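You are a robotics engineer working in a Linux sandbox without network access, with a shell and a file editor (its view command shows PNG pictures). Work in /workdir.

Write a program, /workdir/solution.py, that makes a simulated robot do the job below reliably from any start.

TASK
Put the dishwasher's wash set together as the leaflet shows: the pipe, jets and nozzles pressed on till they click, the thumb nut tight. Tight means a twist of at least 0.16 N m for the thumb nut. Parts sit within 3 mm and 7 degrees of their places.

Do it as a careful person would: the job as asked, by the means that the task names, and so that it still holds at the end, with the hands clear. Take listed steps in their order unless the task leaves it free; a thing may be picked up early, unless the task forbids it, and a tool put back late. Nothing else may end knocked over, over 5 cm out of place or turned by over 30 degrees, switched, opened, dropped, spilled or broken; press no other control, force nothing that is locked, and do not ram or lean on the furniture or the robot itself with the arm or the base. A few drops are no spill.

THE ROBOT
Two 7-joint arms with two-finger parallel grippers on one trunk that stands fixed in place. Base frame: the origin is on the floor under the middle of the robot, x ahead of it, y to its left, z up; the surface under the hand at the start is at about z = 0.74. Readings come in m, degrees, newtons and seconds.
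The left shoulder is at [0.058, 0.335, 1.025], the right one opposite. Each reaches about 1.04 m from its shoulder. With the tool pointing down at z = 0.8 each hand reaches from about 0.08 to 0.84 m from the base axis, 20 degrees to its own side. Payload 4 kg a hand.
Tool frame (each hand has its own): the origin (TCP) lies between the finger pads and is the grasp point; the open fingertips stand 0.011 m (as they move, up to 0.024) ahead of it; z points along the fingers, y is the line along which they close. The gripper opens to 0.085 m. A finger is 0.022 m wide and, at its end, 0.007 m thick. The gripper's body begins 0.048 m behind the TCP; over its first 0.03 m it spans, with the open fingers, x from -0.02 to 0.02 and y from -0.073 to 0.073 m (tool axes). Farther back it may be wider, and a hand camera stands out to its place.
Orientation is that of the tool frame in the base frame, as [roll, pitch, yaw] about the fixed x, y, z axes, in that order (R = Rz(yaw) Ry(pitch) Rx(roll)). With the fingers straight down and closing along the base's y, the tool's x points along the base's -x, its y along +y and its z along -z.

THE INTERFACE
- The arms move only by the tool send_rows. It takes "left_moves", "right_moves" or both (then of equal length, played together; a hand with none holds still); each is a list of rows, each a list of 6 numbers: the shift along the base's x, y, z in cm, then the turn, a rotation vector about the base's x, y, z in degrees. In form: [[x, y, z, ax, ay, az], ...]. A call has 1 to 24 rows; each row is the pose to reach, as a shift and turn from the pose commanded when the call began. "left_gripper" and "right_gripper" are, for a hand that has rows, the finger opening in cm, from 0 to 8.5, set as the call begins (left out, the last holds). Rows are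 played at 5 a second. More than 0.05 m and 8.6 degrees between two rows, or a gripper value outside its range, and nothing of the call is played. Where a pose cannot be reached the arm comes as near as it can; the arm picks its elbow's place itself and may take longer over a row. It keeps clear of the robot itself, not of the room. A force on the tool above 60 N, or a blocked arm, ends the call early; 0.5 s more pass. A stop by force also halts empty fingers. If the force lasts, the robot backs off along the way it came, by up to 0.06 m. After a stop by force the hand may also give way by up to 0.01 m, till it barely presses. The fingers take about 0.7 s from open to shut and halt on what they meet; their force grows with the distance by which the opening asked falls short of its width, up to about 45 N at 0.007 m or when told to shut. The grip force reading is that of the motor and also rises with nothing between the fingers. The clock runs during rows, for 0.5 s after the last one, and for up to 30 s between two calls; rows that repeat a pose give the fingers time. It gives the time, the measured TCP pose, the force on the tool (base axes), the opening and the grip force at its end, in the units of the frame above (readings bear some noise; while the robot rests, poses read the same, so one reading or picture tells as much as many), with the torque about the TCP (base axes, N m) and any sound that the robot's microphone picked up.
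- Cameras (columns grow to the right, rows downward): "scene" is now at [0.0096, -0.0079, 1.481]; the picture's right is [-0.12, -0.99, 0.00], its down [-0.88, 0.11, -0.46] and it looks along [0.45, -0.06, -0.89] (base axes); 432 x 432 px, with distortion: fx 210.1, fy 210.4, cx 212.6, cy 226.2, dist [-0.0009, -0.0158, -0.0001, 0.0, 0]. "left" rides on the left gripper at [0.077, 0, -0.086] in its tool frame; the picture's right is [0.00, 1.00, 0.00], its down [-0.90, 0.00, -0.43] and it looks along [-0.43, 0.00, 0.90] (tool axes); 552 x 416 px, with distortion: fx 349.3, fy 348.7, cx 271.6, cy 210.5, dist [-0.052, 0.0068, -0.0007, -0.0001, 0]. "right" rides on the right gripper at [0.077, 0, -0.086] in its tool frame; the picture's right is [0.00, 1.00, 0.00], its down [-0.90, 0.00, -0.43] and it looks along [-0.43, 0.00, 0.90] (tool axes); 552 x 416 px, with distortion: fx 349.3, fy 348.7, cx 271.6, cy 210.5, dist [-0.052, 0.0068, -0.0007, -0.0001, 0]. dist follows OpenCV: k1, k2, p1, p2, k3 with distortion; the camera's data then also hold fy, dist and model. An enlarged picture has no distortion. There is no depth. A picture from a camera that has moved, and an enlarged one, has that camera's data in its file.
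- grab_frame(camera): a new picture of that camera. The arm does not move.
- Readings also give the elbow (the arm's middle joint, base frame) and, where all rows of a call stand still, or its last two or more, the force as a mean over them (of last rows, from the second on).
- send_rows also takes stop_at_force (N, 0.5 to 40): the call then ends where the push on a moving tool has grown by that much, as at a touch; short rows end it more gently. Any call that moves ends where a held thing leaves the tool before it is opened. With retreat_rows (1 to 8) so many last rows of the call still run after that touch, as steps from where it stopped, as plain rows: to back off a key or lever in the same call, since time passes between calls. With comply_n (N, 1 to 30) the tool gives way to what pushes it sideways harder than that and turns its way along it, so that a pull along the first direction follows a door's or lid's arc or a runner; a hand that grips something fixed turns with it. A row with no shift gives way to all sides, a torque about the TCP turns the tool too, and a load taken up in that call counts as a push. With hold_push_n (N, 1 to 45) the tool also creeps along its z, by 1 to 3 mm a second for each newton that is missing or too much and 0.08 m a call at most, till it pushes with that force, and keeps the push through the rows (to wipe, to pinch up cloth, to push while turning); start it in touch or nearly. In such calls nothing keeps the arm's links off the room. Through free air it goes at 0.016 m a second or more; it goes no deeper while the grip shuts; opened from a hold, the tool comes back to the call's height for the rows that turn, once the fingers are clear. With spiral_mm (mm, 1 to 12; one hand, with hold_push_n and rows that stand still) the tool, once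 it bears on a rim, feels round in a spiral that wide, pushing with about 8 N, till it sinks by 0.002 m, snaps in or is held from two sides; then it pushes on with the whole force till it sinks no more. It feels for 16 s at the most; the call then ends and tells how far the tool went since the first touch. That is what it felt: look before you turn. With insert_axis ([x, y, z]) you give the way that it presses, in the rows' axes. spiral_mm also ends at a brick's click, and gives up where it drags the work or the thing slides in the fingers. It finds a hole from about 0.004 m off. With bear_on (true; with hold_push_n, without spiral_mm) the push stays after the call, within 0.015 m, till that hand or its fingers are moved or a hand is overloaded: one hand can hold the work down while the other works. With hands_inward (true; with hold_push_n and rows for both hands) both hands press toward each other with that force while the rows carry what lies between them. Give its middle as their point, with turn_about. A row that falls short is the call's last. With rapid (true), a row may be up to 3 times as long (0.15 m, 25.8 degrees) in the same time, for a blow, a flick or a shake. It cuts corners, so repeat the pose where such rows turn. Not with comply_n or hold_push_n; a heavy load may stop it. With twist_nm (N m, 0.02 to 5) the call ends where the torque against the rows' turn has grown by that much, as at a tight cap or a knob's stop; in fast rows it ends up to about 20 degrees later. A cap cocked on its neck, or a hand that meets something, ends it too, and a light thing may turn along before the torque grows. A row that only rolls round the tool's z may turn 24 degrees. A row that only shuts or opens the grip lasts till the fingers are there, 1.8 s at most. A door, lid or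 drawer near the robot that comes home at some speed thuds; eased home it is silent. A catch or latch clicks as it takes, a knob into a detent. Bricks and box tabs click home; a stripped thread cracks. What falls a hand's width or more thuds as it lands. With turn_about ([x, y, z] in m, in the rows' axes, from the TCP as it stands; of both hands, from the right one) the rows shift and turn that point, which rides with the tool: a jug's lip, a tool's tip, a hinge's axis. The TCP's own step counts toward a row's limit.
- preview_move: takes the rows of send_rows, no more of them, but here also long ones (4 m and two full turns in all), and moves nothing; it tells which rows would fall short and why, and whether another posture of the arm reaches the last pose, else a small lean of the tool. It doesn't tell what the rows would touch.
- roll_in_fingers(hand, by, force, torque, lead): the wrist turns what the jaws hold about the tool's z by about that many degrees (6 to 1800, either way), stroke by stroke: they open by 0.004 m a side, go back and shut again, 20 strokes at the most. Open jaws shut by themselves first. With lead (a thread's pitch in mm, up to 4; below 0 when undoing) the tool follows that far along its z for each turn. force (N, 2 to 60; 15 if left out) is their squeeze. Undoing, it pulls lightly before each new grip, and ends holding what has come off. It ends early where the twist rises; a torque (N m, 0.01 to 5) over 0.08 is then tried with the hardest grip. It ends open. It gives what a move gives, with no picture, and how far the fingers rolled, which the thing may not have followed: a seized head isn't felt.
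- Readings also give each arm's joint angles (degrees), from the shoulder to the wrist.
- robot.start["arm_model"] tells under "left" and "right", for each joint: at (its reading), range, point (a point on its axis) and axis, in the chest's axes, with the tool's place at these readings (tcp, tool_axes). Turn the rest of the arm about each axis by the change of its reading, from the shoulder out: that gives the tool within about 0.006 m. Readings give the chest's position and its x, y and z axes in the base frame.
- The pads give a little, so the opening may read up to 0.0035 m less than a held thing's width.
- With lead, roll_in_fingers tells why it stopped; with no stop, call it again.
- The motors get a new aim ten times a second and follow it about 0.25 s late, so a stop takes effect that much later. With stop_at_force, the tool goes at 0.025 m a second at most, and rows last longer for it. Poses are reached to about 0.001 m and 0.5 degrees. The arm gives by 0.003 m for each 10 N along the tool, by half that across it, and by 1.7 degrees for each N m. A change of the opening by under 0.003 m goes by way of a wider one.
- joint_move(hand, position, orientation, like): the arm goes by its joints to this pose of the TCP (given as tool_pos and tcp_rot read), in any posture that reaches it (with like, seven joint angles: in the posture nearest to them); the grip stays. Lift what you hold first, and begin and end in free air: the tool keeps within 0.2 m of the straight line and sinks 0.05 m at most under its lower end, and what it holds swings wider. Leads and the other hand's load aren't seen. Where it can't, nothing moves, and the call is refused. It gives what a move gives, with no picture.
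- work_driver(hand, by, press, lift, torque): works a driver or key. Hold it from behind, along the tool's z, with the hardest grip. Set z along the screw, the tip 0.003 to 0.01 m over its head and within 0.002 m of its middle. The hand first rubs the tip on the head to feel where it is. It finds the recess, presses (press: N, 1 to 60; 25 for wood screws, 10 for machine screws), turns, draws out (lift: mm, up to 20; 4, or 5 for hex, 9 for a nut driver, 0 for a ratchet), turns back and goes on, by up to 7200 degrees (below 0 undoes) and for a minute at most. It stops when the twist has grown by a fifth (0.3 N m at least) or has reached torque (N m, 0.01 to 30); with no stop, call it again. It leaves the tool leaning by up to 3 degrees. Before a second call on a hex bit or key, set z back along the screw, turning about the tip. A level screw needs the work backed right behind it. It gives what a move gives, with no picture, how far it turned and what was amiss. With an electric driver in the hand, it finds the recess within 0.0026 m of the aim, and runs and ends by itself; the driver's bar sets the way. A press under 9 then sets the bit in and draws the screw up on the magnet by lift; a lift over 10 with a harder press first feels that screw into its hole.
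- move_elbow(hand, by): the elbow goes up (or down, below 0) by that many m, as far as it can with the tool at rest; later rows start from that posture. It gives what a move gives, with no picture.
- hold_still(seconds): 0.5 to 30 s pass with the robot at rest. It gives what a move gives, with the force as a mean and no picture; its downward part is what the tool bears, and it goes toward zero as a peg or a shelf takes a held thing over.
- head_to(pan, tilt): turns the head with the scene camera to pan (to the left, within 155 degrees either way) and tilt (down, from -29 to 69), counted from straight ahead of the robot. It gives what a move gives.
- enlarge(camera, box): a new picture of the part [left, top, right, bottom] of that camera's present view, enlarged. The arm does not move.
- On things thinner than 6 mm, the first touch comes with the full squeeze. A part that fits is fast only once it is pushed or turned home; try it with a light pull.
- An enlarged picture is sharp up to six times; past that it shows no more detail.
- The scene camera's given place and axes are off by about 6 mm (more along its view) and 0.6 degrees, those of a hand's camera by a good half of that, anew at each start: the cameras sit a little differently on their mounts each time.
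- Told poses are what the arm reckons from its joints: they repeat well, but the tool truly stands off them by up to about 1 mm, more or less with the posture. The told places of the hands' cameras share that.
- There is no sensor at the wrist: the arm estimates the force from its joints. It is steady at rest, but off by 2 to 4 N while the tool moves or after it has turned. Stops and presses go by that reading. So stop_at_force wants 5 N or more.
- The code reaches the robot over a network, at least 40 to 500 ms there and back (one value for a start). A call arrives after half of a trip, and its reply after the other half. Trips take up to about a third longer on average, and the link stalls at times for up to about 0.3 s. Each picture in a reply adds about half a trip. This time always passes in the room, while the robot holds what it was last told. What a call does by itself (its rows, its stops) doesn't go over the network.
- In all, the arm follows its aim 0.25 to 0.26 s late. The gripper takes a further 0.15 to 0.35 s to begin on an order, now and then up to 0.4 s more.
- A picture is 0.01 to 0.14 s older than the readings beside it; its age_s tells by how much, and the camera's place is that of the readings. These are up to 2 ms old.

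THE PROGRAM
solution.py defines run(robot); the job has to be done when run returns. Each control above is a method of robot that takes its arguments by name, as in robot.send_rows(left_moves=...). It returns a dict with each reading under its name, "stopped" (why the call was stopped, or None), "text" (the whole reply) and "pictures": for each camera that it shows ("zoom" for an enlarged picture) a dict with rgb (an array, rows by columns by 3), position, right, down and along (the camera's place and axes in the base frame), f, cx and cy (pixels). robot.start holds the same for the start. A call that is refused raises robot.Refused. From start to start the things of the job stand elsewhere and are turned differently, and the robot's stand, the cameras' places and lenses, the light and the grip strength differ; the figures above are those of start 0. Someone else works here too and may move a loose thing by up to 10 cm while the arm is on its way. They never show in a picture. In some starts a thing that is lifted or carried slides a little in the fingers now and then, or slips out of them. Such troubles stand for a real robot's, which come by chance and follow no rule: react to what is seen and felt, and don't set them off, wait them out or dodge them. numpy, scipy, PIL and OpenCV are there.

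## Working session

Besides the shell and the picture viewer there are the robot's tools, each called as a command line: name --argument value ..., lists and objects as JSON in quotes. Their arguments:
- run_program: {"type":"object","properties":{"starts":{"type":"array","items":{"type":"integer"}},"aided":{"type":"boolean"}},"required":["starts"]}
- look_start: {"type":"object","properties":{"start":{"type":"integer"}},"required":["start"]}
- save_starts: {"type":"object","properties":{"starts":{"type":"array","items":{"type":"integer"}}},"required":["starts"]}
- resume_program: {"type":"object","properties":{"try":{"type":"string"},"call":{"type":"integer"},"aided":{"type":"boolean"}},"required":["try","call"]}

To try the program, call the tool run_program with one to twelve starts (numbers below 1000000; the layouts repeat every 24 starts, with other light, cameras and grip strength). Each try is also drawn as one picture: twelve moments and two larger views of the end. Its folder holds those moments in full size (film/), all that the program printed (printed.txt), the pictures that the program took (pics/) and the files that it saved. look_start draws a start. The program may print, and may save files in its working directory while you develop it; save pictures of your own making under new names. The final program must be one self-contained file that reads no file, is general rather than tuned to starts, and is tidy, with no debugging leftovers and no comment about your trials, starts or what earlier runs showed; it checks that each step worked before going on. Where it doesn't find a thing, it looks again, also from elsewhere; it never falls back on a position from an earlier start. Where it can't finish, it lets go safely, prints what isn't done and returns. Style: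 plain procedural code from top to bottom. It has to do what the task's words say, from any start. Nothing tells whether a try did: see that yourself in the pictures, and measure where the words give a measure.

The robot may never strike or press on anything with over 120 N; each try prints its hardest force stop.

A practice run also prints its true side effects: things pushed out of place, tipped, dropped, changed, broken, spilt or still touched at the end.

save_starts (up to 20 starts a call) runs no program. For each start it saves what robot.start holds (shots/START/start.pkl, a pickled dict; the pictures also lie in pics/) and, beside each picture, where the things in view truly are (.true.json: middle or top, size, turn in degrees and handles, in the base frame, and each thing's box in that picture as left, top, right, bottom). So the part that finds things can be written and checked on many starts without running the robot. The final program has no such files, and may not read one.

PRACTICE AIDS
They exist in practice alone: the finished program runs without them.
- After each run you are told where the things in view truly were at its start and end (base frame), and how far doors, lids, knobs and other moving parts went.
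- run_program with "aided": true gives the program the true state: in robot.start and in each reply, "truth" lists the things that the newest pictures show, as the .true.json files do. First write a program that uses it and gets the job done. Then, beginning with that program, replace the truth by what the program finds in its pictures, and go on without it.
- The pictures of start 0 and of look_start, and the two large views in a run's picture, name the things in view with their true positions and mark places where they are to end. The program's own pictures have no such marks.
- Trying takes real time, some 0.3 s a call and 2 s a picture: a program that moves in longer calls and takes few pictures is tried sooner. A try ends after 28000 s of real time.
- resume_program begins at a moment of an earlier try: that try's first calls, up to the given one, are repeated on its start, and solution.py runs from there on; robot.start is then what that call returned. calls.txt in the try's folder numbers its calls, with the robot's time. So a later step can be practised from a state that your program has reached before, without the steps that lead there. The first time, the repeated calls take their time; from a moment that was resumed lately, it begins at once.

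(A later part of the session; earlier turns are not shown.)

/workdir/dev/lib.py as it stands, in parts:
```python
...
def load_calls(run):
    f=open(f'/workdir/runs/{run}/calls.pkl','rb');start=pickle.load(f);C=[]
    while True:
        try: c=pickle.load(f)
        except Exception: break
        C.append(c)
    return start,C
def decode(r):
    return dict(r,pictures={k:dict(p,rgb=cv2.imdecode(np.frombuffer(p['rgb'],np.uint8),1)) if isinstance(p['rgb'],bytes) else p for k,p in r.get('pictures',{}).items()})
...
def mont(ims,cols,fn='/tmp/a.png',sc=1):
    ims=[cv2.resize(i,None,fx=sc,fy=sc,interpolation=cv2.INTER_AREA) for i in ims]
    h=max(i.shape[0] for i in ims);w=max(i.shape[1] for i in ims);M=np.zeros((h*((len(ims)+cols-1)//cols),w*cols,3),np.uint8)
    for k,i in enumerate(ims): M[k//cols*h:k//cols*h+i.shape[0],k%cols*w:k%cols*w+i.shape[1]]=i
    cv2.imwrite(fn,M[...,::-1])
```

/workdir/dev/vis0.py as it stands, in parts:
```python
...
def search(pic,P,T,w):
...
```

run_program --starts '[2,3,5,6]'

```text
start 2: the program ran to its end; ended at 123 s after 50 calls; force stops 0; side effects: lv filter1 is still touched; picture: runs/011_start2/film.png
truly, at the start (base frame, m): sump plate middle [0.46, -0.003, 0.844], turned -87.0 degrees; filter basket middle [0.63, 0.434, 0.768], turned 162.0 degrees; filter basket middle [0.653, -0.13, 0.768], turned 136.0 degrees; bearing ring middle [0.413, 0.381, 0.745], turned -108.0 degrees; wash arm middle [0.489, 0.293, 0.752], turned -175.0 degrees; spacer middle [0.689, 0.244, 0.752], turned 84.0 degrees; rinse arm middle [0.525, -0.269, 0.75], turned -1.0 degrees; overflow pipe middle [0.425, -0.498, 0.771], turned -38.0 degrees; wash jet middle [0.608, 0.092, 0.748], turned 81.0 degrees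; wash jet middle [0.477, 0.522, 0.748], turned 134.0 degrees; wash jet middle [0.511, 0.231, 0.748], turned -97.0 degrees; wash jet middle [0.341, 0.211, 0.748], turned 0.0 degrees; rinse nozzle middle [0.549, -0.432, 0.748], turned -37.0 degrees; rinse nozzle middle [0.363, -0.316, 0.748], turned 65.0 degrees; rinse nozzle middle [0.599, -0.361, 0.748], turned 159.0 degrees; rinse nozzle middle [0.384, -0.429, 0.748], turned -97.0 degrees
truly, at the end (base frame, m): sump plate middle [0.46, -0.003, 0.844], turned -87.0 degrees; filter basket middle [0.63, 0.434, 0.768], turned 162.0 degrees; filter basket middle [0.412, 0.103, 0.831], turned -87.0 degrees; bearing ring middle [0.413, 0.381, 0.745], turned -108.0 degrees; wash arm middle [0.489, 0.293, 0.752], turned -175.0 degrees; spacer middle [0.689, 0.244, 0.752], turned 84.0 degrees; rinse arm middle [0.525, -0.269, 0.75], turned -1.0 degrees; wash jet middle [0.608, 0.092, 0.748], turned 81.0 degrees; wash jet middle [0.477, 0.522, 0.748], turned 134.0 degrees; wash jet middle [0.341, 0.211, 0.748], turned 0.0 degrees; rinse nozzle middle [0.363, -0.316, 0.748], turned 65.0 degrees; thumb nut middle [0.697, -0.297, 0.748], turned 97.0 degrees
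not done basket 0

start 3: the program ran to its end; ended at 140 s after 55 calls; force stops 0; side effects: lv filter0 is still touched; picture: runs/011_start3/film.png
truly, at the start (base frame, m): sump plate middle [0.698, 0.031, 0.844], turned -88.0 degrees; filter basket middle [0.499, 0.074, 0.768], turned -87.0 degrees; filter basket middle [0.54, -0.317, 0.768], turned -159.0 degrees; bearing ring middle [0.676, 0.452, 0.745], turned -150.0 degrees; wash arm middle [0.635, 0.322, 0.752], turned 6.0 degrees; spacer middle [0.646, 0.548, 0.752], turned 171.0 degrees; rinse arm middle [0.549, -0.186, 0.75], turned 4.0 degrees; overflow pipe middle [0.858, -0.182, 0.771], turned -130.0 degrees; wash jet middle [0.507, 0.443, 0.748], turned -166.0 degrees; wash jet middle [0.393, 0.148, 0.748], turned -124.0 degrees; wash jet middle [0.603, 0.452, 0.748], turned 110.0 degrees; wash jet middle [0.623, 0.231, 0.748], turned 148.0 degrees; rinse nozzle middle [0.484, -0.079, 0.748], turned -17.0 degrees; rinse nozzle middle [0.364, -0.297, 0.748], turned 152.0 degrees; rinse nozzle middle [0.627, -0.356, 0.748], turned 139.0 degrees; rinse nozzle middle [0.499, -0.389, 0.748], turned 52.0 degrees
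truly, at the end (base frame, m): sump plate middle [0.698, 0.031, 0.844], turned -88.0 degrees; filter basket middle [0.65, 0.143, 0.831], turned -86.0 degrees; filter basket middle [0.54, -0.317, 0.768], turned -159.0 degrees; bearing ring middle [0.676, 0.452, 0.745], turned -150.0 degrees; wash arm middle [0.635, 0.322, 0.752], turned 6.0 degrees; spacer middle [0.646, 0.548, 0.752], turned 171.0 degrees; rinse arm middle [0.549, -0.186, 0.75], turned 4.0 degrees; overflow pipe middle [0.858, -0.182, 0.771], turned -130.0 degrees; wash jet middle [0.507, 0.443, 0.748], turned -166.0 degrees; wash jet middle [0.393, 0.148, 0.748], turned -124.0 degrees; rinse nozzle middle [0.484, -0.079, 0.748], turned -17.0 degrees; rinse nozzle middle [0.364, -0.297, 0.748], turned 152.0 degrees; rinse nozzle middle [0.627, -0.356, 0.748], turned 139.0 degrees; rinse nozzle middle [0.499, -0.389, 0.748], turned 52.0 degrees; thumb nut middle [0.38, -0.054, 0.748], turned 96.0 degrees; leaflet middle [0.941, 0.111, 0.873], turned -83.0 degrees
not done basket 0

start 5: the program ran to its end; ended at 402 s after 228 calls; force stops 0; side effects: lv nozzle0 is still touched; picture: runs/011_start5/film.png
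truly, at the start (base frame, m): sump plate middle [0.455, -0.106, 0.844], turned 80.0 degrees; filter basket middle [0.668, 0.022, 0.768], turned 132.0 degrees; filter basket middle [0.834, -0.232, 0.768], turned 153.0 degrees; bearing ring middle [0.583, 0.252, 0.745], turned -94.0 degrees; wash arm middle [0.509, 0.147, 0.752], turned 0.0 degrees; spacer middle [0.743, 0.191, 0.752], turned 39.0 degrees; rinse arm middle [0.477, -0.343, 0.75], turned -8.0 degrees; overflow pipe middle [0.393, -0.572, 0.771], turned 56.0 degrees; wash jet middle [0.679, 0.273, 0.748], turned -45.0 degrees; wash jet middle [0.465, 0.243, 0.748], turned -25.0 degrees; wash jet middle [0.399, 0.264, 0.748], turned 147.0 degrees; wash jet middle [0.444, 0.307, 0.748], turned -139.0 degrees; rinse nozzle middle [0.484, -0.425, 0.748], turned 84.0 degrees; rinse nozzle middle [0.46, -0.56, 0.748], turned -122.0 degrees; rinse nozzle middle [0.659, -0.232, 0.748], turned -155.0 degrees; thumb nut middle [0.647, -0.139, 0.748], turned -168.0 degrees
truly, at the end (base frame, m): sump plate middle [0.455, -0.106, 0.844], turned 80.0 degrees; filter basket middle [0.476, -0.22, 0.782], turned 81.0 degrees; filter basket middle [0.513, -0.003, 0.782], turned 80.0 degrees; bearing ring middle [0.435, -0.102, 0.863], turned -129.0 degrees; wash arm middle [0.435, -0.102, 0.88], turned -96.0 degrees; spacer middle [0.435, -0.102, 0.904], turned -4.0 degrees; rinse arm middle [0.435, -0.102, 0.926], turned -25.0 degrees; overflow pipe middle [0.512, -0.116, 0.821], turned 107.0 degrees; wash jet middle [0.448, 0.022, 0.893], turned -80.0 degrees; wash jet middle [0.428, -0.167, 0.893], turned -61.0 degrees; wash jet middle [0.442, -0.038, 0.893], turned 126.0 degrees; wash jet middle [0.421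, -0.227, 0.893], turned 169.0 degrees; rinse nozzle middle [0.544, -0.127, 0.966], turned 115.0 degrees; rinse nozzle middle [0.488, -0.127, 0.938], turned -148.0 degrees; thumb nut middle [0.647, -0.139, 0.748], turned -168.0 degrees
not done nozzle 2

start 6: the program ran to its end; ended at 558 s after 278 calls; force stops 0; side effects: lv nut is still touched; picture: runs/011_start6/film.png
truly, at the start (base frame, m): sump plate middle [0.588, -0.107, 0.844], turned -90.0 degrees; filter basket middle [0.667, 0.3, 0.768], turned 56.0 degrees; filter basket middle [0.727, -0.551, 0.768], turned -113.0 degrees; bearing ring middle [0.619, 0.402, 0.745], turned 50.0 degrees; wash arm middle [0.716, 0.124, 0.752], turned -10.0 degrees; spacer middle [0.466, 0.205, 0.752], turned -172.0 degrees; rinse arm middle [0.548, -0.32, 0.75], turned -178.0 degrees; overflow pipe middle [0.669, -0.429, 0.771], turned 40.0 degrees; wash jet middle [0.83, 0.291, 0.748], turned -172.0 degrees; wash jet middle [0.824, 0.218, 0.748], turned -137.0 degrees; wash jet middle [0.74, 0.211, 0.748], turned -127.0 degrees; rinse nozzle middle [0.757, -0.215, 0.748], turned -146.0 degrees; rinse nozzle middle [0.424, -0.037, 0.748], turned -109.0 degrees; rinse nozzle middle [0.587, -0.377, 0.748], turned -116.0 degrees; rinse nozzle middle [0.744, -0.328, 0.748], turned 46.0 degrees; thumb nut middle [0.427, -0.377, 0.748], turned -114.0 degrees
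truly, at the end (base frame, m): sump plate middle [0.588, -0.107, 0.844], turned -90.0 degrees; filter basket middle [0.547, 0.003, 0.782], turned -90.0 degrees; filter basket middle [0.549, -0.217, 0.782], turned -90.0 degrees; wash arm middle [0.608, -0.107, 0.88], turned -96.0 degrees; spacer middle [0.608, -0.107, 0.904], turned 155.0 degrees; rinse arm middle [0.608, -0.107, 0.926], turned -7.0 degrees; overflow pipe middle [0.53, -0.108, 0.821], turned 85.0 degrees; wash jet middle [0.622, 0.017, 0.893], turned 105.0 degrees; wash jet middle [0.594, -0.231, 0.893], turned -97.0 degrees; wash jet middle [0.601, -0.171, 0.893], turned 174.0 degrees; wash jet middle [0.616, -0.042, 0.893], turned -149.0 degrees; rinse nozzle middle [0.666, -0.114, 0.939], turned -139.0 degrees; rinse nozzle middle [0.551, -0.1, 0.938], turned -142.0 degrees; rinse nozzle middle [0.497, -0.093, 0.939], turned -77.0 degrees; rinse nozzle middle [0.719, -0.121, 0.939], turned 68.0 degrees; thumb nut middle [0.608, -0.107, 0.951], turned -83.0 degrees
```

```bash
cd /workdir && for s in 2 3; do sed -n '/===== (.basket., 0/,$p' runs/011_start$s/log.txt | cut -c1-330; echo; done
```

```text
30 55 ===== ('basket', 0)
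30 55 plan right  1.09 0.009 [651.0 -131.4 807.4 y-44 t0] [414.7 104.6 821.4 y93 t0] 0
30 55 route right 10 cost 10.3 room 30 strain 0.705 to [651.0 -131.4 877.4 y-44 t0]
32 64 seen right wash arm 0.15 (621 -277); rinse arm 0.25 (637 -273); basket 0.92 (653 -128)
33 64 measured basket <652.4 -129.6 740.8 y136.2 t0.0> 0.91
34 64    >  {'stop_at_force': 12} [650.4 -130.7 877.6 y-44 t-0] F (-4.3 -2.6 0.2) T (0.36 -0.57 0.16) gap 49.3
35 72 gripped (0.0131 0.278 0.118) 8.1 (-1 -0.4 -1)
36 73 route right 25 cost 25.3 room 24.8 strain 0 to [414.7 104.4 881.5 y93 t-0]
39 82 held basket (-1.06 -0.561 -0.988) (-3.69e-18 -0.814 -4.8e-17) 0.516
40 82 plate 82 <0.4 -0.4 -0.2 y0.0 t0.0> 0.951
41 82    >  {'stop_at_force': 12} [415.2 104.6 881.3 y93 t-0] F (0.3 -0.3 -1.2) T (-0.08 0.2 -0.06) gap 8.1 stopped in row 4 (right hand): the force on the tool changed by as much as was asked; the commanded pose now l
41 86 pushed (-0.201 -0.0314 5.7) drop 0 False
42 86    >  {'hold_push_n': 9, 'spiral_mm': 3, 'insert_axis': [0, 0, -1]} [414.5 104.4 827.2 y93 t0] F (1.8 -1.8 -0.1) T (0.3 0.1 0.09) gap 8.1 the right tool went since the first touch: [-0.0004, -0.0028, 0.0004] stopped in row 2 (right hand): it sank and bears again, or is held from two sides; the commanded pose is now t
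42 94 pushed (-0.701 -2.63 6.2) drop 0 False
43 96 route right 1 cost 1.33 room 23.9 strain 0 to [414.7 104.4 881.5 y93 t-0]
45 97 held basket (-0.915 -0.409 -1.41) (-3.69e-18 -0.781 -6.37e-17) 0.516
46 97 plate 83 <0.2 -0.7 -0.3 y0.1 t0.0> 0.964
47 97    >  {'stop_at_force': 12} [415.1 104.2 881.2 y93 t0] F (-1.2 -0.1 -0.5) T (0.07 -0.42 -0.03) gap 8.1 stopped in row 4 (right hand): the force on the tool changed by as much as was asked; the commanded pose now l
47 102 pushed (0.499 -0.431 5.7) drop 0 False
48 102    >  {'hold_push_n': 9, 'spiral_mm': 3, 'insert_axis': [0, 0, -1]} [415.2 104.0 827.2 y93 t0] F (0.7 1.4 1.8) T (-0.29 0.19 -0.16) gap 8.1 the right tool went since the first touch: [-0.0022, -0.0016, -0.0002]
48 120 pushed (-1.6 -1.93 5.1) drop 0 False
49 121 route right 1 cost 1.33 room 24.8 strain 0 to [414.7 104.4 881.5 y93 t-0]
50 123 ===== end

30 60 ===== ('basket', 0)
30 60 plan left  1.09 0.009 [497.1 73.3 807.4 y-88 t0] [652.8 138.6 821.4 y-88 t0] 0
30 60 route left 24 cost 24.3 room 30 strain 0.604 to [497.1 73.3 877.4 y-88 t0]
33 73 seen left wash arm 0.12 (556 301); rinse arm 0.11 (344 8); basket 0.94 (498 75)
34 73 measured basket <498.3 73.6 740.8 y93.4 t0.0> 0.852
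35 73    >  {'stop_at_force': 12} [496.8 73.2 877.2 y-88 t-0] F (4 -0.2 4.1) T (0.28 0.68 -0.26) gap 49.2
36 81 gripped (0.1 -0.151 0.111) 8.1 (-2 -0.5 -0.3)
37 82 route left 6 cost 6.33 room 25 strain 0 to [652.9 138.5 881.5 y-88 t0]
39 85 held basket (-0.691 0.363 0.402) (4.71e-19 0.762 -2.29e-16) 0.937
40 85 plate 69 <-0.3 0.1 -0.4 y0.0 t0.0> 1
41 85    >  {'stop_at_force': 12} [653.3 138.7 881.7 y-88 t0] F (-0.7 -1.2 2.4) T (0.18 -0.19 0.01) gap 8.1
41 90 pushed (-0.153 -0.189 4.1) drop 0 False
42 90    >  {'hold_push_n': 9, 'spiral_mm': 3, 'insert_axis': [0, 0, -1]} [652.7 138.3 825.6 y-88 t0] F (-1.4 -0.4 4.2) T (0.17 0.11 0.09) gap 8.1 the left tool went since the first touch: [0.0016, -0.0009, 0.0001] stopped in row 2 (left hand): it sank and bears again, or is held from two sides; the commanded pose is now th
42 97 pushed (1.55 -1.09 4.1) drop 0 False
43 98 route left 1 cost 1.33 room 24.7 strain 0 to [652.9 138.5 881.5 y-88 t0]
45 100 held basket (-0.0339 0.358 -0.744) (2.19e-17 -1.18 3.02e-16) 0.651
46 100 plate 67 <0.1 0.2 -0.1 y0.0 t0.0> 1
47 100    >  {'stop_at_force': 12} [653.7 138.0 881.2 y-88 t0] F (-2.1 2.3 -2.7) T (-0.38 -0.28 0.11) gap 8.1
47 105 pushed (0.747 -0.689 4) drop 0 False
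48 105    >  {'hold_push_n': 9, 'spiral_mm': 3, 'insert_axis': [0, 0, -1]} [653.6 137.8 825.5 y-88 t0] F (0.6 -0.3 7.1) T (-0.05 0.34 -0.1) gap 8.1 the left tool went since the first touch: [-0.002, 0.0003, 0.0003] stopped in row 2 (left hand): it sank and bears again, or is held from two sides; the commanded pose is now th
48 113 pushed (-1.05 -0.189 4.4) drop 0 False
49 114 route left 1 cost 1.33 room 24.8 strain 0 to [652.9 138.5 881.5 y-88 t0]
51 116 held basket (-0.106 0.316 -0.457) (3.69e-18 -1.17 1.79e-16) 0.683
52 116 plate 67 <-0.1 0.2 -0.5 y0.0 t0.0> 1
53 116    >  {'stop_at_force': 12} [652.9 138.0 880.7 y-88 t1] F (0.3 -0.8 -0.6) T (0.04 0.08 -0.13) gap 8.1
53 121 pushed (0.047 -0.489 3.7) drop 0 False
54 121    >  {'hold_push_n': 9, 'spiral_mm': 3, 'insert_axis': [0, 0, -1]} [652.9 138.0 825.2 y-88 t0] F (-1.6 1.4 7.9) T (-0.11 0.02 -0.01) gap 8.1 the left tool went since the first touch: [-0.0005, 0.0016, -0.0001]
54 138 pushed (-0.353 1.21 3.5) drop 0 False
55 139 ===== end
```

```bash
cd /workdir && for s in 5 6; do sed -n '/===== (.basket., 0/,$p' runs/011_start$s/log.txt | grep -v -e ' route ' -e ' seen ' -e '   >' -e gripped| cut -c1-130 | sed 's/[-0-9.]*e-[0-9]*/0/g'; echo; done | head -150
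```

```text
30 45 ===== ('basket', 0)
30 45 plan right  1.84 0.009 [665.0 21.0 805.8 y132 t0] [475.7 -220.9 819.8 y80 t0] 0
33 54 measured basket <669.1 21.0 739.2 y131.9 t0.0> 0.867
38 64 held basket (1.26 -0.0647 0.459) (0 -0.182 0) 0.81
39 64 plate 63 <-0.2 0.4 0.3 y0.0 t0.0> 1
40 68 pushed (0.493 0.459 0.000331) drop 0 False
43 71 seated basket <0.7 -0.4 0.2 y0.0 t0.0> 0.911
43 71 ===== ('basket', 1)
43 71 plan right  2.94 0.009 [827.7 -230.1 808.1 y156 t-20] [512.9 -0.7 822.1 y80 t-20] 0
46 75 measured basket <834.3 -232.3 739.2 y152.5 t0.0> 0.841
51 86 held basket (0.918 -0.186 0.489) (0 -0.549 0) 0.8
52 86 plate 91 <-0.9 -0.3 0.7 y-0.1 t0.0> 1
53 89 pushed (0.224 0.111 0) drop 0 False
56 91 seated basket <0.3 -0.0 0.6 y-0.4 t0.0> 0.791
56 91 ===== ('pipe', 0)
56 91 plan right  0.525 0.034 [393.4 -572.0 796.5 y-15 t0] [511.7 -115.4 847.0 y35 t0] 0
59 97 measured pipe <393.6 -572.1 739.2 y0.0 t0.0> 0.917
64 108 held pipe (0.0421 -0.51 0.986) (0 0.883 0) 0.705
65 108 plate 37 <0.0 0.2 0.2 y-0.1 t0.0> 1
66 111 pushed (0.526 0.361 -0.0996) drop 0 True
69 114 seated pipe <0.0 -0.1 -0.1 y0.0 t0.0> 0.724
69 114 ===== ('ring', 0)
69 114 plan left  1.5 0.032 [583.1 251.0 764.3 y75 t0] [434.8 -102.5 882.3 y35 t0] 0.024
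73 123 measured ring <583.1 251.8 739.2 y0.0 t0.0> 0.865
78 134 held ring (-0.49 0.0855 -0.358) (0 0.728 0) 0.792
79 134 plate 86 <-0.3 0.3 -0.1 y-0.0 t0.0> 1
80 139 pushed (0.0212 -0.313 23.2) drop 24 False
83 141 seated ring <0.3 -0.2 -1.8 y0.0 t0.0> 0.727
83 141 ===== ('wash arm', 0)
83 141 plan left  1.36 0.042 [509.4 144.2 771.3 y0 t0] [434.8 -102.5 898.5 y-100 t0] 0.008
86 145 measured wash arm <508.7 146.2 740.0 y-0.5 t0.0> 0.75
91 158 held wash arm (0.183 -0.0185 -0.666) (0 0.0127 0) 0.957
92 158 plate 58 <-0.0 0.1 -0.2 y0.0 t0.0> 1
93 163 pushed (0.192 0.315 7.94) drop 8 False
96 166 seated wash arm <-0.2 0.1 1.2 y0.2 t0.0> 0.908
97 166 swing wash arm 150 <-0.4 -0.2 -0.1 y0.6 t0.0> 0.57 0.793
97 166 ===== ('jet', 0)
97 166 plan left  0.125 0.019 [463.9 242.9 766.2 y-60 t0] [424.6 -166.7 910.2 y-99 t0] 0
100 171 measured jet <464.7 242.7 739.2 y0.0 t0.0> 1
105 182 held jet (0.638 -0.00166 0.219) (0 -0.0997 0) 1
106 182 plate 57 <0.1 -0.1 -0.3 y0.1 t0.0> 1
106 182 swing wash arm 96 <-0.0 0.1 0.1 y-0.6 t0.0> 0.00736 0.781
107 185 pushed (1.21 0.206 -2.31) drop 0 True
110 188 seated jet <0.5 -0.4 1.2 y-0.0 t0.0> 1
111 188 swing wash arm 136 <0.1 -0.2 0.1 y-0.2 t0.0> -0.173 0.89
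111 188 ===== ('jet', 1)
111 188 plan left  0.422 0.019 [398.0 263.9 766.2 y-60 t0] [445.8 -38.4 910.2 y-85 t0] 0
114 194 measured jet <399.6 264.4 739.2 y0.0 t0.0> 0.99
119 204 held jet (0.282 0.0154 0.264) (0 -0.0557 0) 1
120 204 plate 57 <0.4 -0.4 -0.1 y0.1 t0.0> 1
120 204 swing wash arm 54 <-0.2 -0.1 -0.2 y0.4 t0.0> 0.211 0.704
121 207 pushed (0.813 0.629 -2.31) drop 0 True
124 210 seated jet <-0.0 0.0 0.1 y0.0 t0.0> 1
125 210 swing wash arm 76 <-0.2 0.3 -0.1 y0.4 t0.0> 0.604 0.776
125 210 ===== ('jet', 2)
125 210 plan left  0.754 0.019 [444.1 306.7 766.2 y-45 t0] [415.3 -225.9 910.2 y-99 t0] 0
128 215 measured jet <443.9 306.4 739.2 y0.0 t0.0> 1
133 227 held jet (0.673 0.0127 0.317) (0 -0.119 0) 1
134 227 plate 70 <0.6 -0.8 -0.2 y0.0 t0.0> 1
134 227 swing wash arm 43 <0.0 -0.2 0.1 y0.4 t0.0> 0.965 0.744
135 231 pushed (0.454 0.512 -4.81) drop 0 True
138 233 seated jet <0.3 -0.4 0.6 y0.0 t0.0> 1
139 233 swing wash arm 72 <0.0 -0.2 0.0 y0.5 t0.0> 1.48 0.792
139 233 ===== ('jet', 3)
139 233 plan left  0.107 0.019 [678.9 272.4 766.2 y-45 t0] [452.4 21.3 910.2 y-83 t0] 0
142 239 measured jet <678.3 273.0 739.2 y0.0 t0.0> 1
147 249 held jet (0.704 0.00799 0.324) (0 -0.12 0) 0.958
148 249 plate 58 <0.5 0.4 -0.0 y0.1 t0.0> 1
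148 249 swing wash arm 79 <-0.0 -0.3 0.2 y-0.8 t0.0> 0.706 0.835
149 252 pushed (1.85 0.527 -5.41) drop 0 True
152 255 seated jet <0.1 -0.1 3.1 y-0.0 t0.0> 0.292
153 255 swing wash arm 69 <0.0 -0.0 0.1 y3.5 t0.0> 4.17 0.754
153 255 ===== ('spacer', 0)
153 255 plan left  1.58 0.024 [738.6 192.4 772.9 y-30 t10] [434.3 -101.0 924.9 y-70 t10] 0
156 261 measured spacer <742.5 190.6 739.2 y0.0 t0.0> 0.781
161 273 held spacer (0.199 -0.075 0.0235) (0 0.623 0) 0.779
162 273 plate 89 <-0.1 -0.0 0.1 y-0.0 t0.0> 1
163 277 pushed (0.339 0.0502 -0.515) drop 0 False
166 280 seated spacer <0.1 -0.2 -1.3 y0.0 t0.0> 0.833
166 280 ===== ('rinse arm', 0)
166 280 plan right  1.9 0.032 [475.4 -339.9 766.5 y-8 t0] [434.8 -102.5 941.8 y-10 t0] 0
170 288 measured rinse arm <476.8 -342.7 740.0 y173.1 t0.0> 0.648
175 298 held rinse arm (0.14 0.374 -1.43) (0 0.987 0) 0.882
176 298 plate 76 <0.1 0.2 0.2 y-0.0 t0.0> 1
177 302 pushed (0.415 -0.0367 0.555) drop 0 False
180 305 seated rinse arm <0.3 0.1 -1.3 y-0.3 t0.0> 0.781
181 305 swing rinse arm 140 <0.2 -0.1 -0.1 y-0.8 t0.0> 89.2 0.864
181 305 ===== ('nozzle', 0)
181 305 plan right  0.105 0.014 [658.3 -231.0 766.3 y-30 t0] [491.9 -112.9 956.3 y-10 t0] 0
184 309 measured nozzle <658.6 -231.6 739.2 y0.0 t0.0> 1
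189 319 held nozzle (0.236 -0.386 0.543) (0 0.0323 0) 1
190 319 plate 85 <0.4 0.3 0.2 y-0.1 t0.0> 1
190 319 swing rinse arm 121 <-0.1 -0.3 -0.3 y-0.0 t0.0> 89.1 0.893
191 322 pushed (0.555 0.758 -3) drop 0 True
194 324 seated nozzle <-0.0 0.5 0.6 y-0.0 t0.0> 1
195 324 swing rinse arm 126 <0.4 -0.3 -0.1 y-0.5 t0.0> 88.7 0.913
195 324 ===== ('nozzle', 1)
195 324 plan right  0.633 0.014 [320.1 -414.7 767.8 y-30 t-10] [379.5 -91.4 957.8 y4 t-10] 0
198 329 measured nozzle <318.1 -414.1 739.2 y0.0 t0.0> 1
203 340 held nozzle (0.697 -0.403 0.569) (0 -0.302 0) 1
204 340 plate 56 <0.7 0.8 0.2 y-0.0 t0.0> 1
204 340 swing rinse arm 49 <-0.2 -0.1 -0.3 y-1.0 t0.0> 87.7 0.776
205 343 pushed (-0.547 1 -2.8) drop 0 True
208 346 seated nozzle <-0.0 0.0 -0.6 y-0.0 t0.0> 1
209 346 swing rinse arm 61 <0.2 -0.2 0.2 y-0.4 t0.0> 87.3 0.803
209 346 ===== ('nozzle', 2)
209 346 plan right  0.106 0.014 [484.4 -425.0 766.3 y-45 t0] [544.3 -126.3 956.3 y-12 t0] 0
212 350 measured nozzle <483.6 -424.2 739.2 y0.0 t0.0> 1
217 360 held nozzle (0.273 -0.439 0.731) (0 -0.0953 0) 1
218 360 plate 90 <0.7 0.2 0.1 y-0.0 t0.0> 1
218 360 swing rinse arm 39 <0.1 -0.1 0.0 y0.8 t0.0> 88 0.667
219 364 pushed (0.403 0.877 -2.7) drop 0 False
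220 377 pushed (-0.0967 5.38 -16.5) drop 0 False
223 380 held nozzle (0.3 -0.44 0.756) (0 -0.128 0) 0.985
224 380 plate 89 <0.2 0.5 0.2 y-0.1 t0.0> 1
224 380 swing rinse arm 42 <0.1 -0.1 0.1 y0.1 t0.0> 88.1 0.31
225 383 pushed (0.103 0.477 -14.4) drop 0 False
226 400 pushed (-0.597 0.277 -16.5) drop 0 False
228 402 ===== end

28 55 ===== ('basket', 0)
28 55 plan left  1.23 0.009 [666.6 298.1 807.1 y56 t0] [548.1 2.0 821.1 y-90 t0] 0
32 69 measured basket <668.5 302.1 740.5 y56.2 t0.0> 0.903
38 84 held basket (-0.00459 -0.505 -0.575) (0 -0.581 0) 0.873
39 84 plate 69 <-0.0 0.2 0.2 y0.0 t0.0> 1
40 89 pushed (0.225 -0.255 1.09) drop 0 False
43 92 seated basket <-0.2 -0.6 1.0 y0.0 t0.0> 0.8
43 92 ===== ('basket', 1)
43 92 plan right  2.02 0.009 [724.0 -550.7 807.1 y-112 t0] [548.4 -218.0 821.1 y-90 t0] 0
47 100 measured basket <726.5 -551.3 740.5 y67.0 t0.0> 0.925
52 112 held basket (-0.432 0.395 0.242) (0 0.429 0) 0.857
53 112 plate 85 <-0.2 0.2 -0.1 y0.0 t0.0> 0.988
54 116 pushed (0.373 -0.556 0.1) drop 0 False
57 119 seated basket <0.5 0.2 1.1 y-0.2 t0.0> 0.874
57 119 ===== ('pipe', 0)
57 119 plan right  0.557 0.034 [668.7 -430.7 797.8 y-105 t0] [530.3 -108.0 848.3 y-45 t0] 0
60 123 measured pipe <668.0 -430.1 740.5 y0.0 t0.0> 0.959
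64 133 plan right  0.542 0.034 [668.0 -430.1 797.8 y-90 t0] [530.3 -108.0 848.3 y-45 t0] 0
66 136 plan right  0.522 0.034 [623.6 -444.4 797.8 y-90 t0] [530.3 -108.0 848.3 y-45 t0] 0
69 139 measured pipe <623.7 -445.4 740.5 y0.0 t0.0> 0.958
74 152 held pipe (0.252 -0.422 -0.147) (0 0.511 0) 0.802
75 152 plate 27 <-0.3 0.2 0.1 y0.1 t0.0> 1
76 156 pushed (0.518 -0.154 -0.4) drop 0 True
79 159 seated pipe <0.3 -0.0 -0.9 y0.0 t0.0> 0.76
79 159 ===== ('ring', 0)
79 159 plan left  2.46 0.032 [617.1 406.2 767.8 y-60 t20] [606.2 -105.8 885.8 y-45 t20] 0.02
83 168 measured ring <618.9 402.1 740.5 y0.0 t0.0> 0.865
88 181 held ring (0.305 -0.517 -1.96) (0 0.24 0) 0.922
89 181 plate 109 <0.1 -0.4 0.1 y0.0 t0.0> 1
90 187 pushed (0.689 -0.115 20) drop 20 False
```

```bash
cd /workdir && sed -n '/===== (.nozzle., 2/,$p' runs/011_start5/log.txt | cut -c1-330 | tail -16; cat > /tmp/t.py <<'E'
exec(open('/workdir/dev/lib.py').read())
L=pickle.load(open('/workdir/runs/004_start0/log.pkl','rb'))
ims=[L[2]['pic']['rgb']]
for f in sorted(glob.glob('/workdir/runs/011_start2/d039*')+glob.glob('/workdir/runs/011_start2/d040*')+glob.glob('/workdir/runs/011_start3/d039*')+glob.glob('/workdir/runs/011_start5/d218*swing*')+glob.glob('/workdir/runs/011_start5/d217*')): ims.append(cv2.imread(f)[...,::-1])
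mont(ims,3)
E
python /tmp/t.py
```

```text
218 360 plate 90 <0.7 0.2 0.1 y-0.0 t0.0> 1
218 360 swing rinse arm 39 <0.1 -0.1 0.0 y0.8 t0.0> 88 0.667
219 360    >  {'stop_at_force': 12} [543.4 -125.6 987.9 y-13 t0] F (0.6 0.3 -0.6) T (-0.13 -0.06 -0.05) gap 14 stopped in row 3 (right hand): the force on the tool changed by as much as was asked; the commanded pose now l
219 364 pushed (0.403 0.877 -2.7) drop 0 False
220 364    >  {'hold_push_n': 14, 'spiral_mm': 3, 'insert_axis': [0, 0, -1]} [544.1 -123.8 953.4 y-12 t0] F (-0.7 0.4 3.7) T (0.01 0.05 0.04) gap 14 the right tool went since the first touch: [-0.0004, 0.0048, -0.0131] stopped in row 2 (right hand): it sank and bears again, or is held from two sides; the commanded pose is now t
220 377 pushed (-0.0967 5.38 -16.5) drop 0 False
221 378 route right 1 cost 1.33 room 25.2 strain 0 to [543.7 -124.7 988.1 y-12 t0]
223 380 held nozzle (0.3 -0.44 0.756) (1.89e-17 -0.128 -2.25e-15) 0.985
224 380 plate 89 <0.2 0.5 0.2 y-0.1 t0.0> 1
224 380 swing rinse arm 42 <0.1 -0.1 0.1 y0.1 t0.0> 88.1 0.31
225 380    >  {'stop_at_force': 12} [543.7 -125.2 986.4 y-13 t0] F (-1.3 1.1 0) T (0 -0.08 -0.01) gap 14
225 383 pushed (0.103 0.477 -14.4) drop 0 False
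226 383    >  {'hold_push_n': 14, 'spiral_mm': 3, 'insert_axis': [0, 0, -1]} [543.8 -124.2 941.7 y-12 t0] F (2.3 -0.5 1.6) T (0.06 0.24 0.09) gap 14 the right tool went since the first touch: [-0.0008, -0.0007, -0.0003]
226 400 pushed (-0.597 0.277 -16.5) drop 0 False
227 401 route right 1 cost 1.33 room 25.2 strain 0 to [543.7 -124.7 988.1 y-12 t0]
228 402 ===== end
```

View /tmp/a.png

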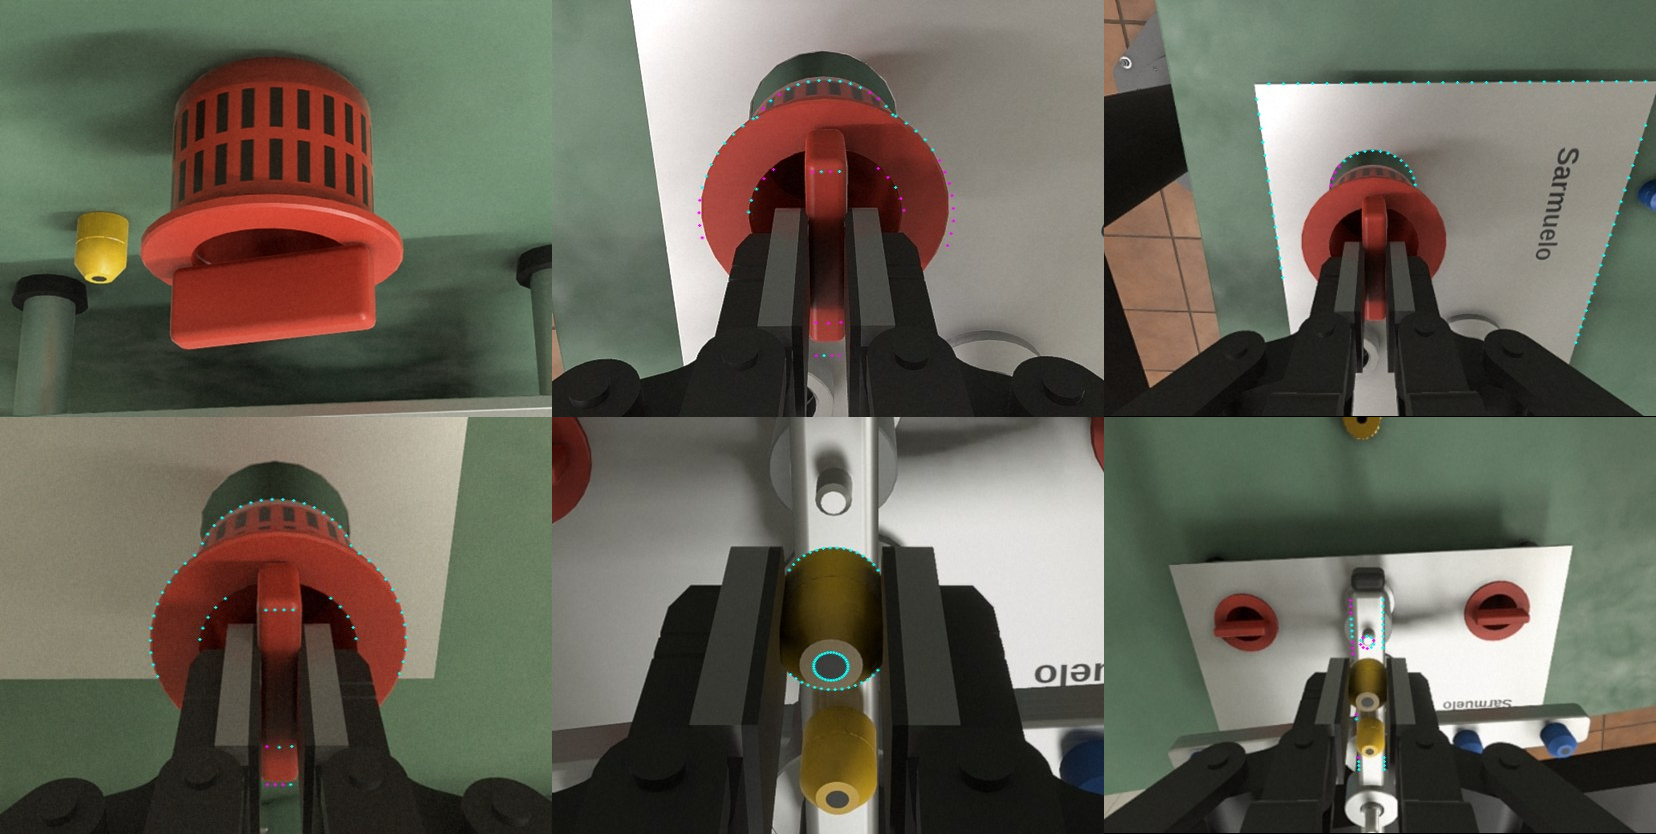

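```bash
cd /workdir && cat > /tmp/t.py <<'E'
exec(open('/workdir/dev/lib.py').read())
L=pickle.load(open('/workdir/runs/004_start0/log.pkl','rb'))
ims=[L[i]['pic']['rgb'] for i in (13,14,15,28)]
import re
for run in ('011_start5','011_start6'):
    start,C=load_calls(run)
    ns=[int(l.split()[0]) for l in open(f'/workdir/runs/{run}/log.txt') if re.search(' held (jet|nozzle)',l)]
    for n in ns[1:8:2]: ims.append(decode(C[n-1][2])['pictures']['zoom']['rgb'])
mont(ims,3)
E
python /tmp/t.py;  sed -n '/===== (.ring., 0/,$p' runs/011_start6/log.txt | grep -e plan -e ' held' -e pushed -e swing -e seated| cut -c1-130 | sed 's/[-0-9.]*e-[0-9]*/0/g'
```

```text
79 159 plan left  2.46 0.032 [617.1 406.2 767.8 y-60 t20] [606.2 -105.8 885.8 y-45 t20] 0.02
88 181 held ring (0.305 -0.517 -1.96) (0 0.24 0) 0.922
90 187 pushed (0.689 -0.115 20) drop 20 False
93 190 seated ring <0.7 0.0 -2.2 y-0.0 t0.0> 0.905
93 190 plan left  3.89 0.042 [711.8 120.7 779.8 y-10 t28] [608.3 -104.3 908.3 y-90 t28] 0
100 204    >  {} [714.3 124.4 849.4 y-10 t28] F (1 1.9 -2.3) T (-0.25 0.23 -0.03) gap 42 heard: thud stopped in row 11 (left hand)
109 214 plan left  4.22 0.042 [715.8 117.6 772.9 y4 t10] [608.0 -106.7 901.3 y-78 t10] 0.004
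117 238 held wash arm (-0.829 -0.0928 -0.466) (0 -0.304 0) 0.333
119 244 pushed (-0.335 -1.03 3.67) drop 4 False
122 247 seated wash arm <0.4 0.0 0.0 y-0.2 t0.0> 0.514
123 247 swing wash arm 180 <0.4 -0.4 -1.0 y-4.2 t0.0> -4.21 0.778
123 247 plan left  0.62 0.019 [739.1 210.7 768.9 y-45 t10] [612.2 -41.7 912.9 y-64 t10] 0
131 266 held jet (-0.0929 -0.579 -1.01) (0 0.116 0) 1
132 266 swing wash arm 56 <0.1 0.3 -0.4 y-0.2 t0.0> -4.45 0.911
133 270 pushed (1.18 -0.386 -0.603) drop 0 True
136 273 seated jet <-0.1 1.0 -2.0 y0.0 t0.0> 1
137 273 swing wash arm 82 <0.1 0.4 -0.0 y-0.4 t0.0> -4.81 0.732
137 273 plan left  1.96 0.019 [821.4 218.7 769.7 y-15 t20] [601.5 -169.8 913.7 y-65 t20] 0
145 292 held jet (0.0425 -0.616 -0.967) (0 -0.0783 0) 1
146 292 swing wash arm 60 <0.1 0.2 -0.0 y-0.5 t0.0> -5.35 0.95
147 297 pushed (0.293 -1.45 -0.702) drop 0 True
150 300 seated jet <0.5 -0.9 0.8 y-0.0 t0.0> 1
151 300 swing wash arm 79 <-0.1 0.2 -0.1 y-1.2 t0.0> -6.58 0.924
151 300 plan left  1.42 0.019 [827.0 291.2 769.7 y-15 t20] [622.8 19.5 913.7 y-96 t20] 0
159 319 held jet (0.455 -0.567 -0.895) (0 -0.114 0) 0.987
160 319 swing wash arm 62 <0.1 0.3 -0.1 y0.4 t0.0> -6.19 0.774
161 324 pushed (0.602 -0.315 -4) drop 0 True
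164 327 seated jet <0.4 -0.7 -1.6 y0.0 t0.0> 1
165 327 swing wash arm 74 <0.0 0.2 -0.0 y-0.2 t0.0> -6.34 0.757
165 327 plan left  1.7 0.019 [793.0 346.4 769.7 y-45 t28] [591.7 -228.5 913.7 y-51 t28] 0
173 346 held jet (0.831 -0.532 -1.21) (0 0.023 0) 1
174 346 swing wash arm 9 <0.0 0.0 0.0 y-4.0 t0.0> -10.3 0
175 350 pushed (1.01 -0.943 -3) drop 0 True
178 353 seated jet <0.3 0.6 -1.2 y0.0 t0.0> 0.99
179 353 swing wash arm 30 <0.1 0.0 0.1 y1.1 t0.0> -5.24 0.833
179 353 plan right  1.39 0.024 [467.6 205.5 772.6 y-15 t0] [608.3 -107.9 924.6 y-45 t0] 0
189 382 held spacer (-0.00248 -0.333 -0.484) (0 1.08 0) 0.727
191 388 pushed (0.304 0.643 0.199) drop 0 False
194 391 seated spacer <-0.1 -0.1 0.1 y0.0 t0.0> 1
194 391 plan right  5.12 0.032 [546.3 -322.9 774.9 y-23 t-20] [605.6 -106.7 951.3 y155 t-20] 0
203 412 held rinse arm (-0.545 -0.205 -0.0406) (0 0.693 0) 0.814
205 416 pushed (0.108 0.463 -0.578) drop 0 False
208 419 seated rinse arm <0.3 1.0 -0.5 y-0.9 t0.0> 0.812
209 419 swing rinse arm 94 <-0.2 0.4 -0.6 y-0.6 t0.0> 89.4 0.617
209 419 plan right  0.506 0.014 [425.0 -37.9 767.5 y-180 t0] [550.3 -107.4 957.5 y149 t0] 0
217 437 held nozzle (0.171 -0.303 0.64) (0 -0.352 0) 1
218 437 swing rinse arm 77 <0.0 0.3 -0.0 y-1.8 t0.0> 87.6 0.883
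219 441 pushed (0.0187 0.762 3.7) drop 0 False
220 441    >  {'hold_push_n': 14, 'spiral_mm': 3, 'insert_axis': [0, 0, -1]} [550.5 -104.9 961.0 y150 t-0] F (0.2 -0.6 3.3) T (0.1
220 447 pushed (-1.08 4.56 -3.4) drop 0 True
223 450 seated nozzle <0.0 0.1 6.7 y-0.0 t0.0> 0.26
224 450 swing rinse arm 70 <0.0 0.5 -0.4 y-5.1 t0.0> 82.5 0.9
224 450 plan right  1.07 0.014 [754.4 -215.3 769.1 y0 t10] [664.2 -115.6 959.1 y8 t10] 0
233 474 held nozzle (0.427 -0.305 0.362) (0 -0.201 0) 1
234 474 swing rinse arm 70 <0.5 -0.1 -0.1 y0.7 t0.0> 83.2 0.857
235 478 pushed (0.663 -0.36 -1.4) drop 0 True
238 481 seated nozzle <0.2 -0.3 1.5 y-0.0 t0.0> 0.99
239 481 swing rinse arm 80 <-0.2 0.9 -0.4 y-0.9 t0.0> 82.3 0.863
239 481 plan right  0.106 0.014 [586.2 -378.8 767.5 y-30 t0] [497.2 -93.1 957.5 y7 t0] 0
247 498 held nozzle (0.59 -0.369 0.459) (0 -0.164 0) 1
248 498 swing rinse arm 66 <-0.0 0.0 -0.1 y-0.4 t0.0> 81.9 0.879
249 502 pushed (0.307 1.36 -9.3) drop 0 True
252 506 seated nozzle <0.3 -0.9 -1.8 y0.0 t0.0> 0.938
253 506 swing rinse arm 51 <0.0 0.1 -0.2 y-0.1 t0.0> 81.8 0.706
253 506 plan right  1.04 0.014 [741.7 -327.2 769.8 y-30 t20] [715.9 -123.2 959.8 y-8 t20] 0
261 524 held nozzle (-0.0587 -0.332 0.205) (0 -0.246 0) 0.987
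262 524 swing rinse arm 43 <0.1 0.4 -0.0 y0.7 t0.0> 82.6 0.907
263 528 pushed (0.796 0.426 -6.5) drop 0 False
264 528    >  {'hold_push_n': 14, 'spiral_mm': 3, 'insert_axis': [0, 0, -1]} [716.8 -121.3 953.8 y-8 t21] F (-1.1 -0.8 10.2) T (0.
264 532 pushed (0.696 0.626 -6.9) drop 0 True
267 536 seated nozzle <0.1 0.8 2.9 y0.0 t0.0> 0.677
268 536 swing rinse arm 50 <-0.0 0.6 -0.0 y0.4 t0.0> 83 0.74
268 536 plan right  0.482 0.029 [427.0 -376.3 769.3 y-45 t0] [608.3 -107.9 972.3 y-15 t0] 0
276 555 held nut (1.12 0.0838 -0.00823) (0 0.902 0) 0.277
278 558 pushed (0.327 0.0834 -0.56) drop 0 False
```

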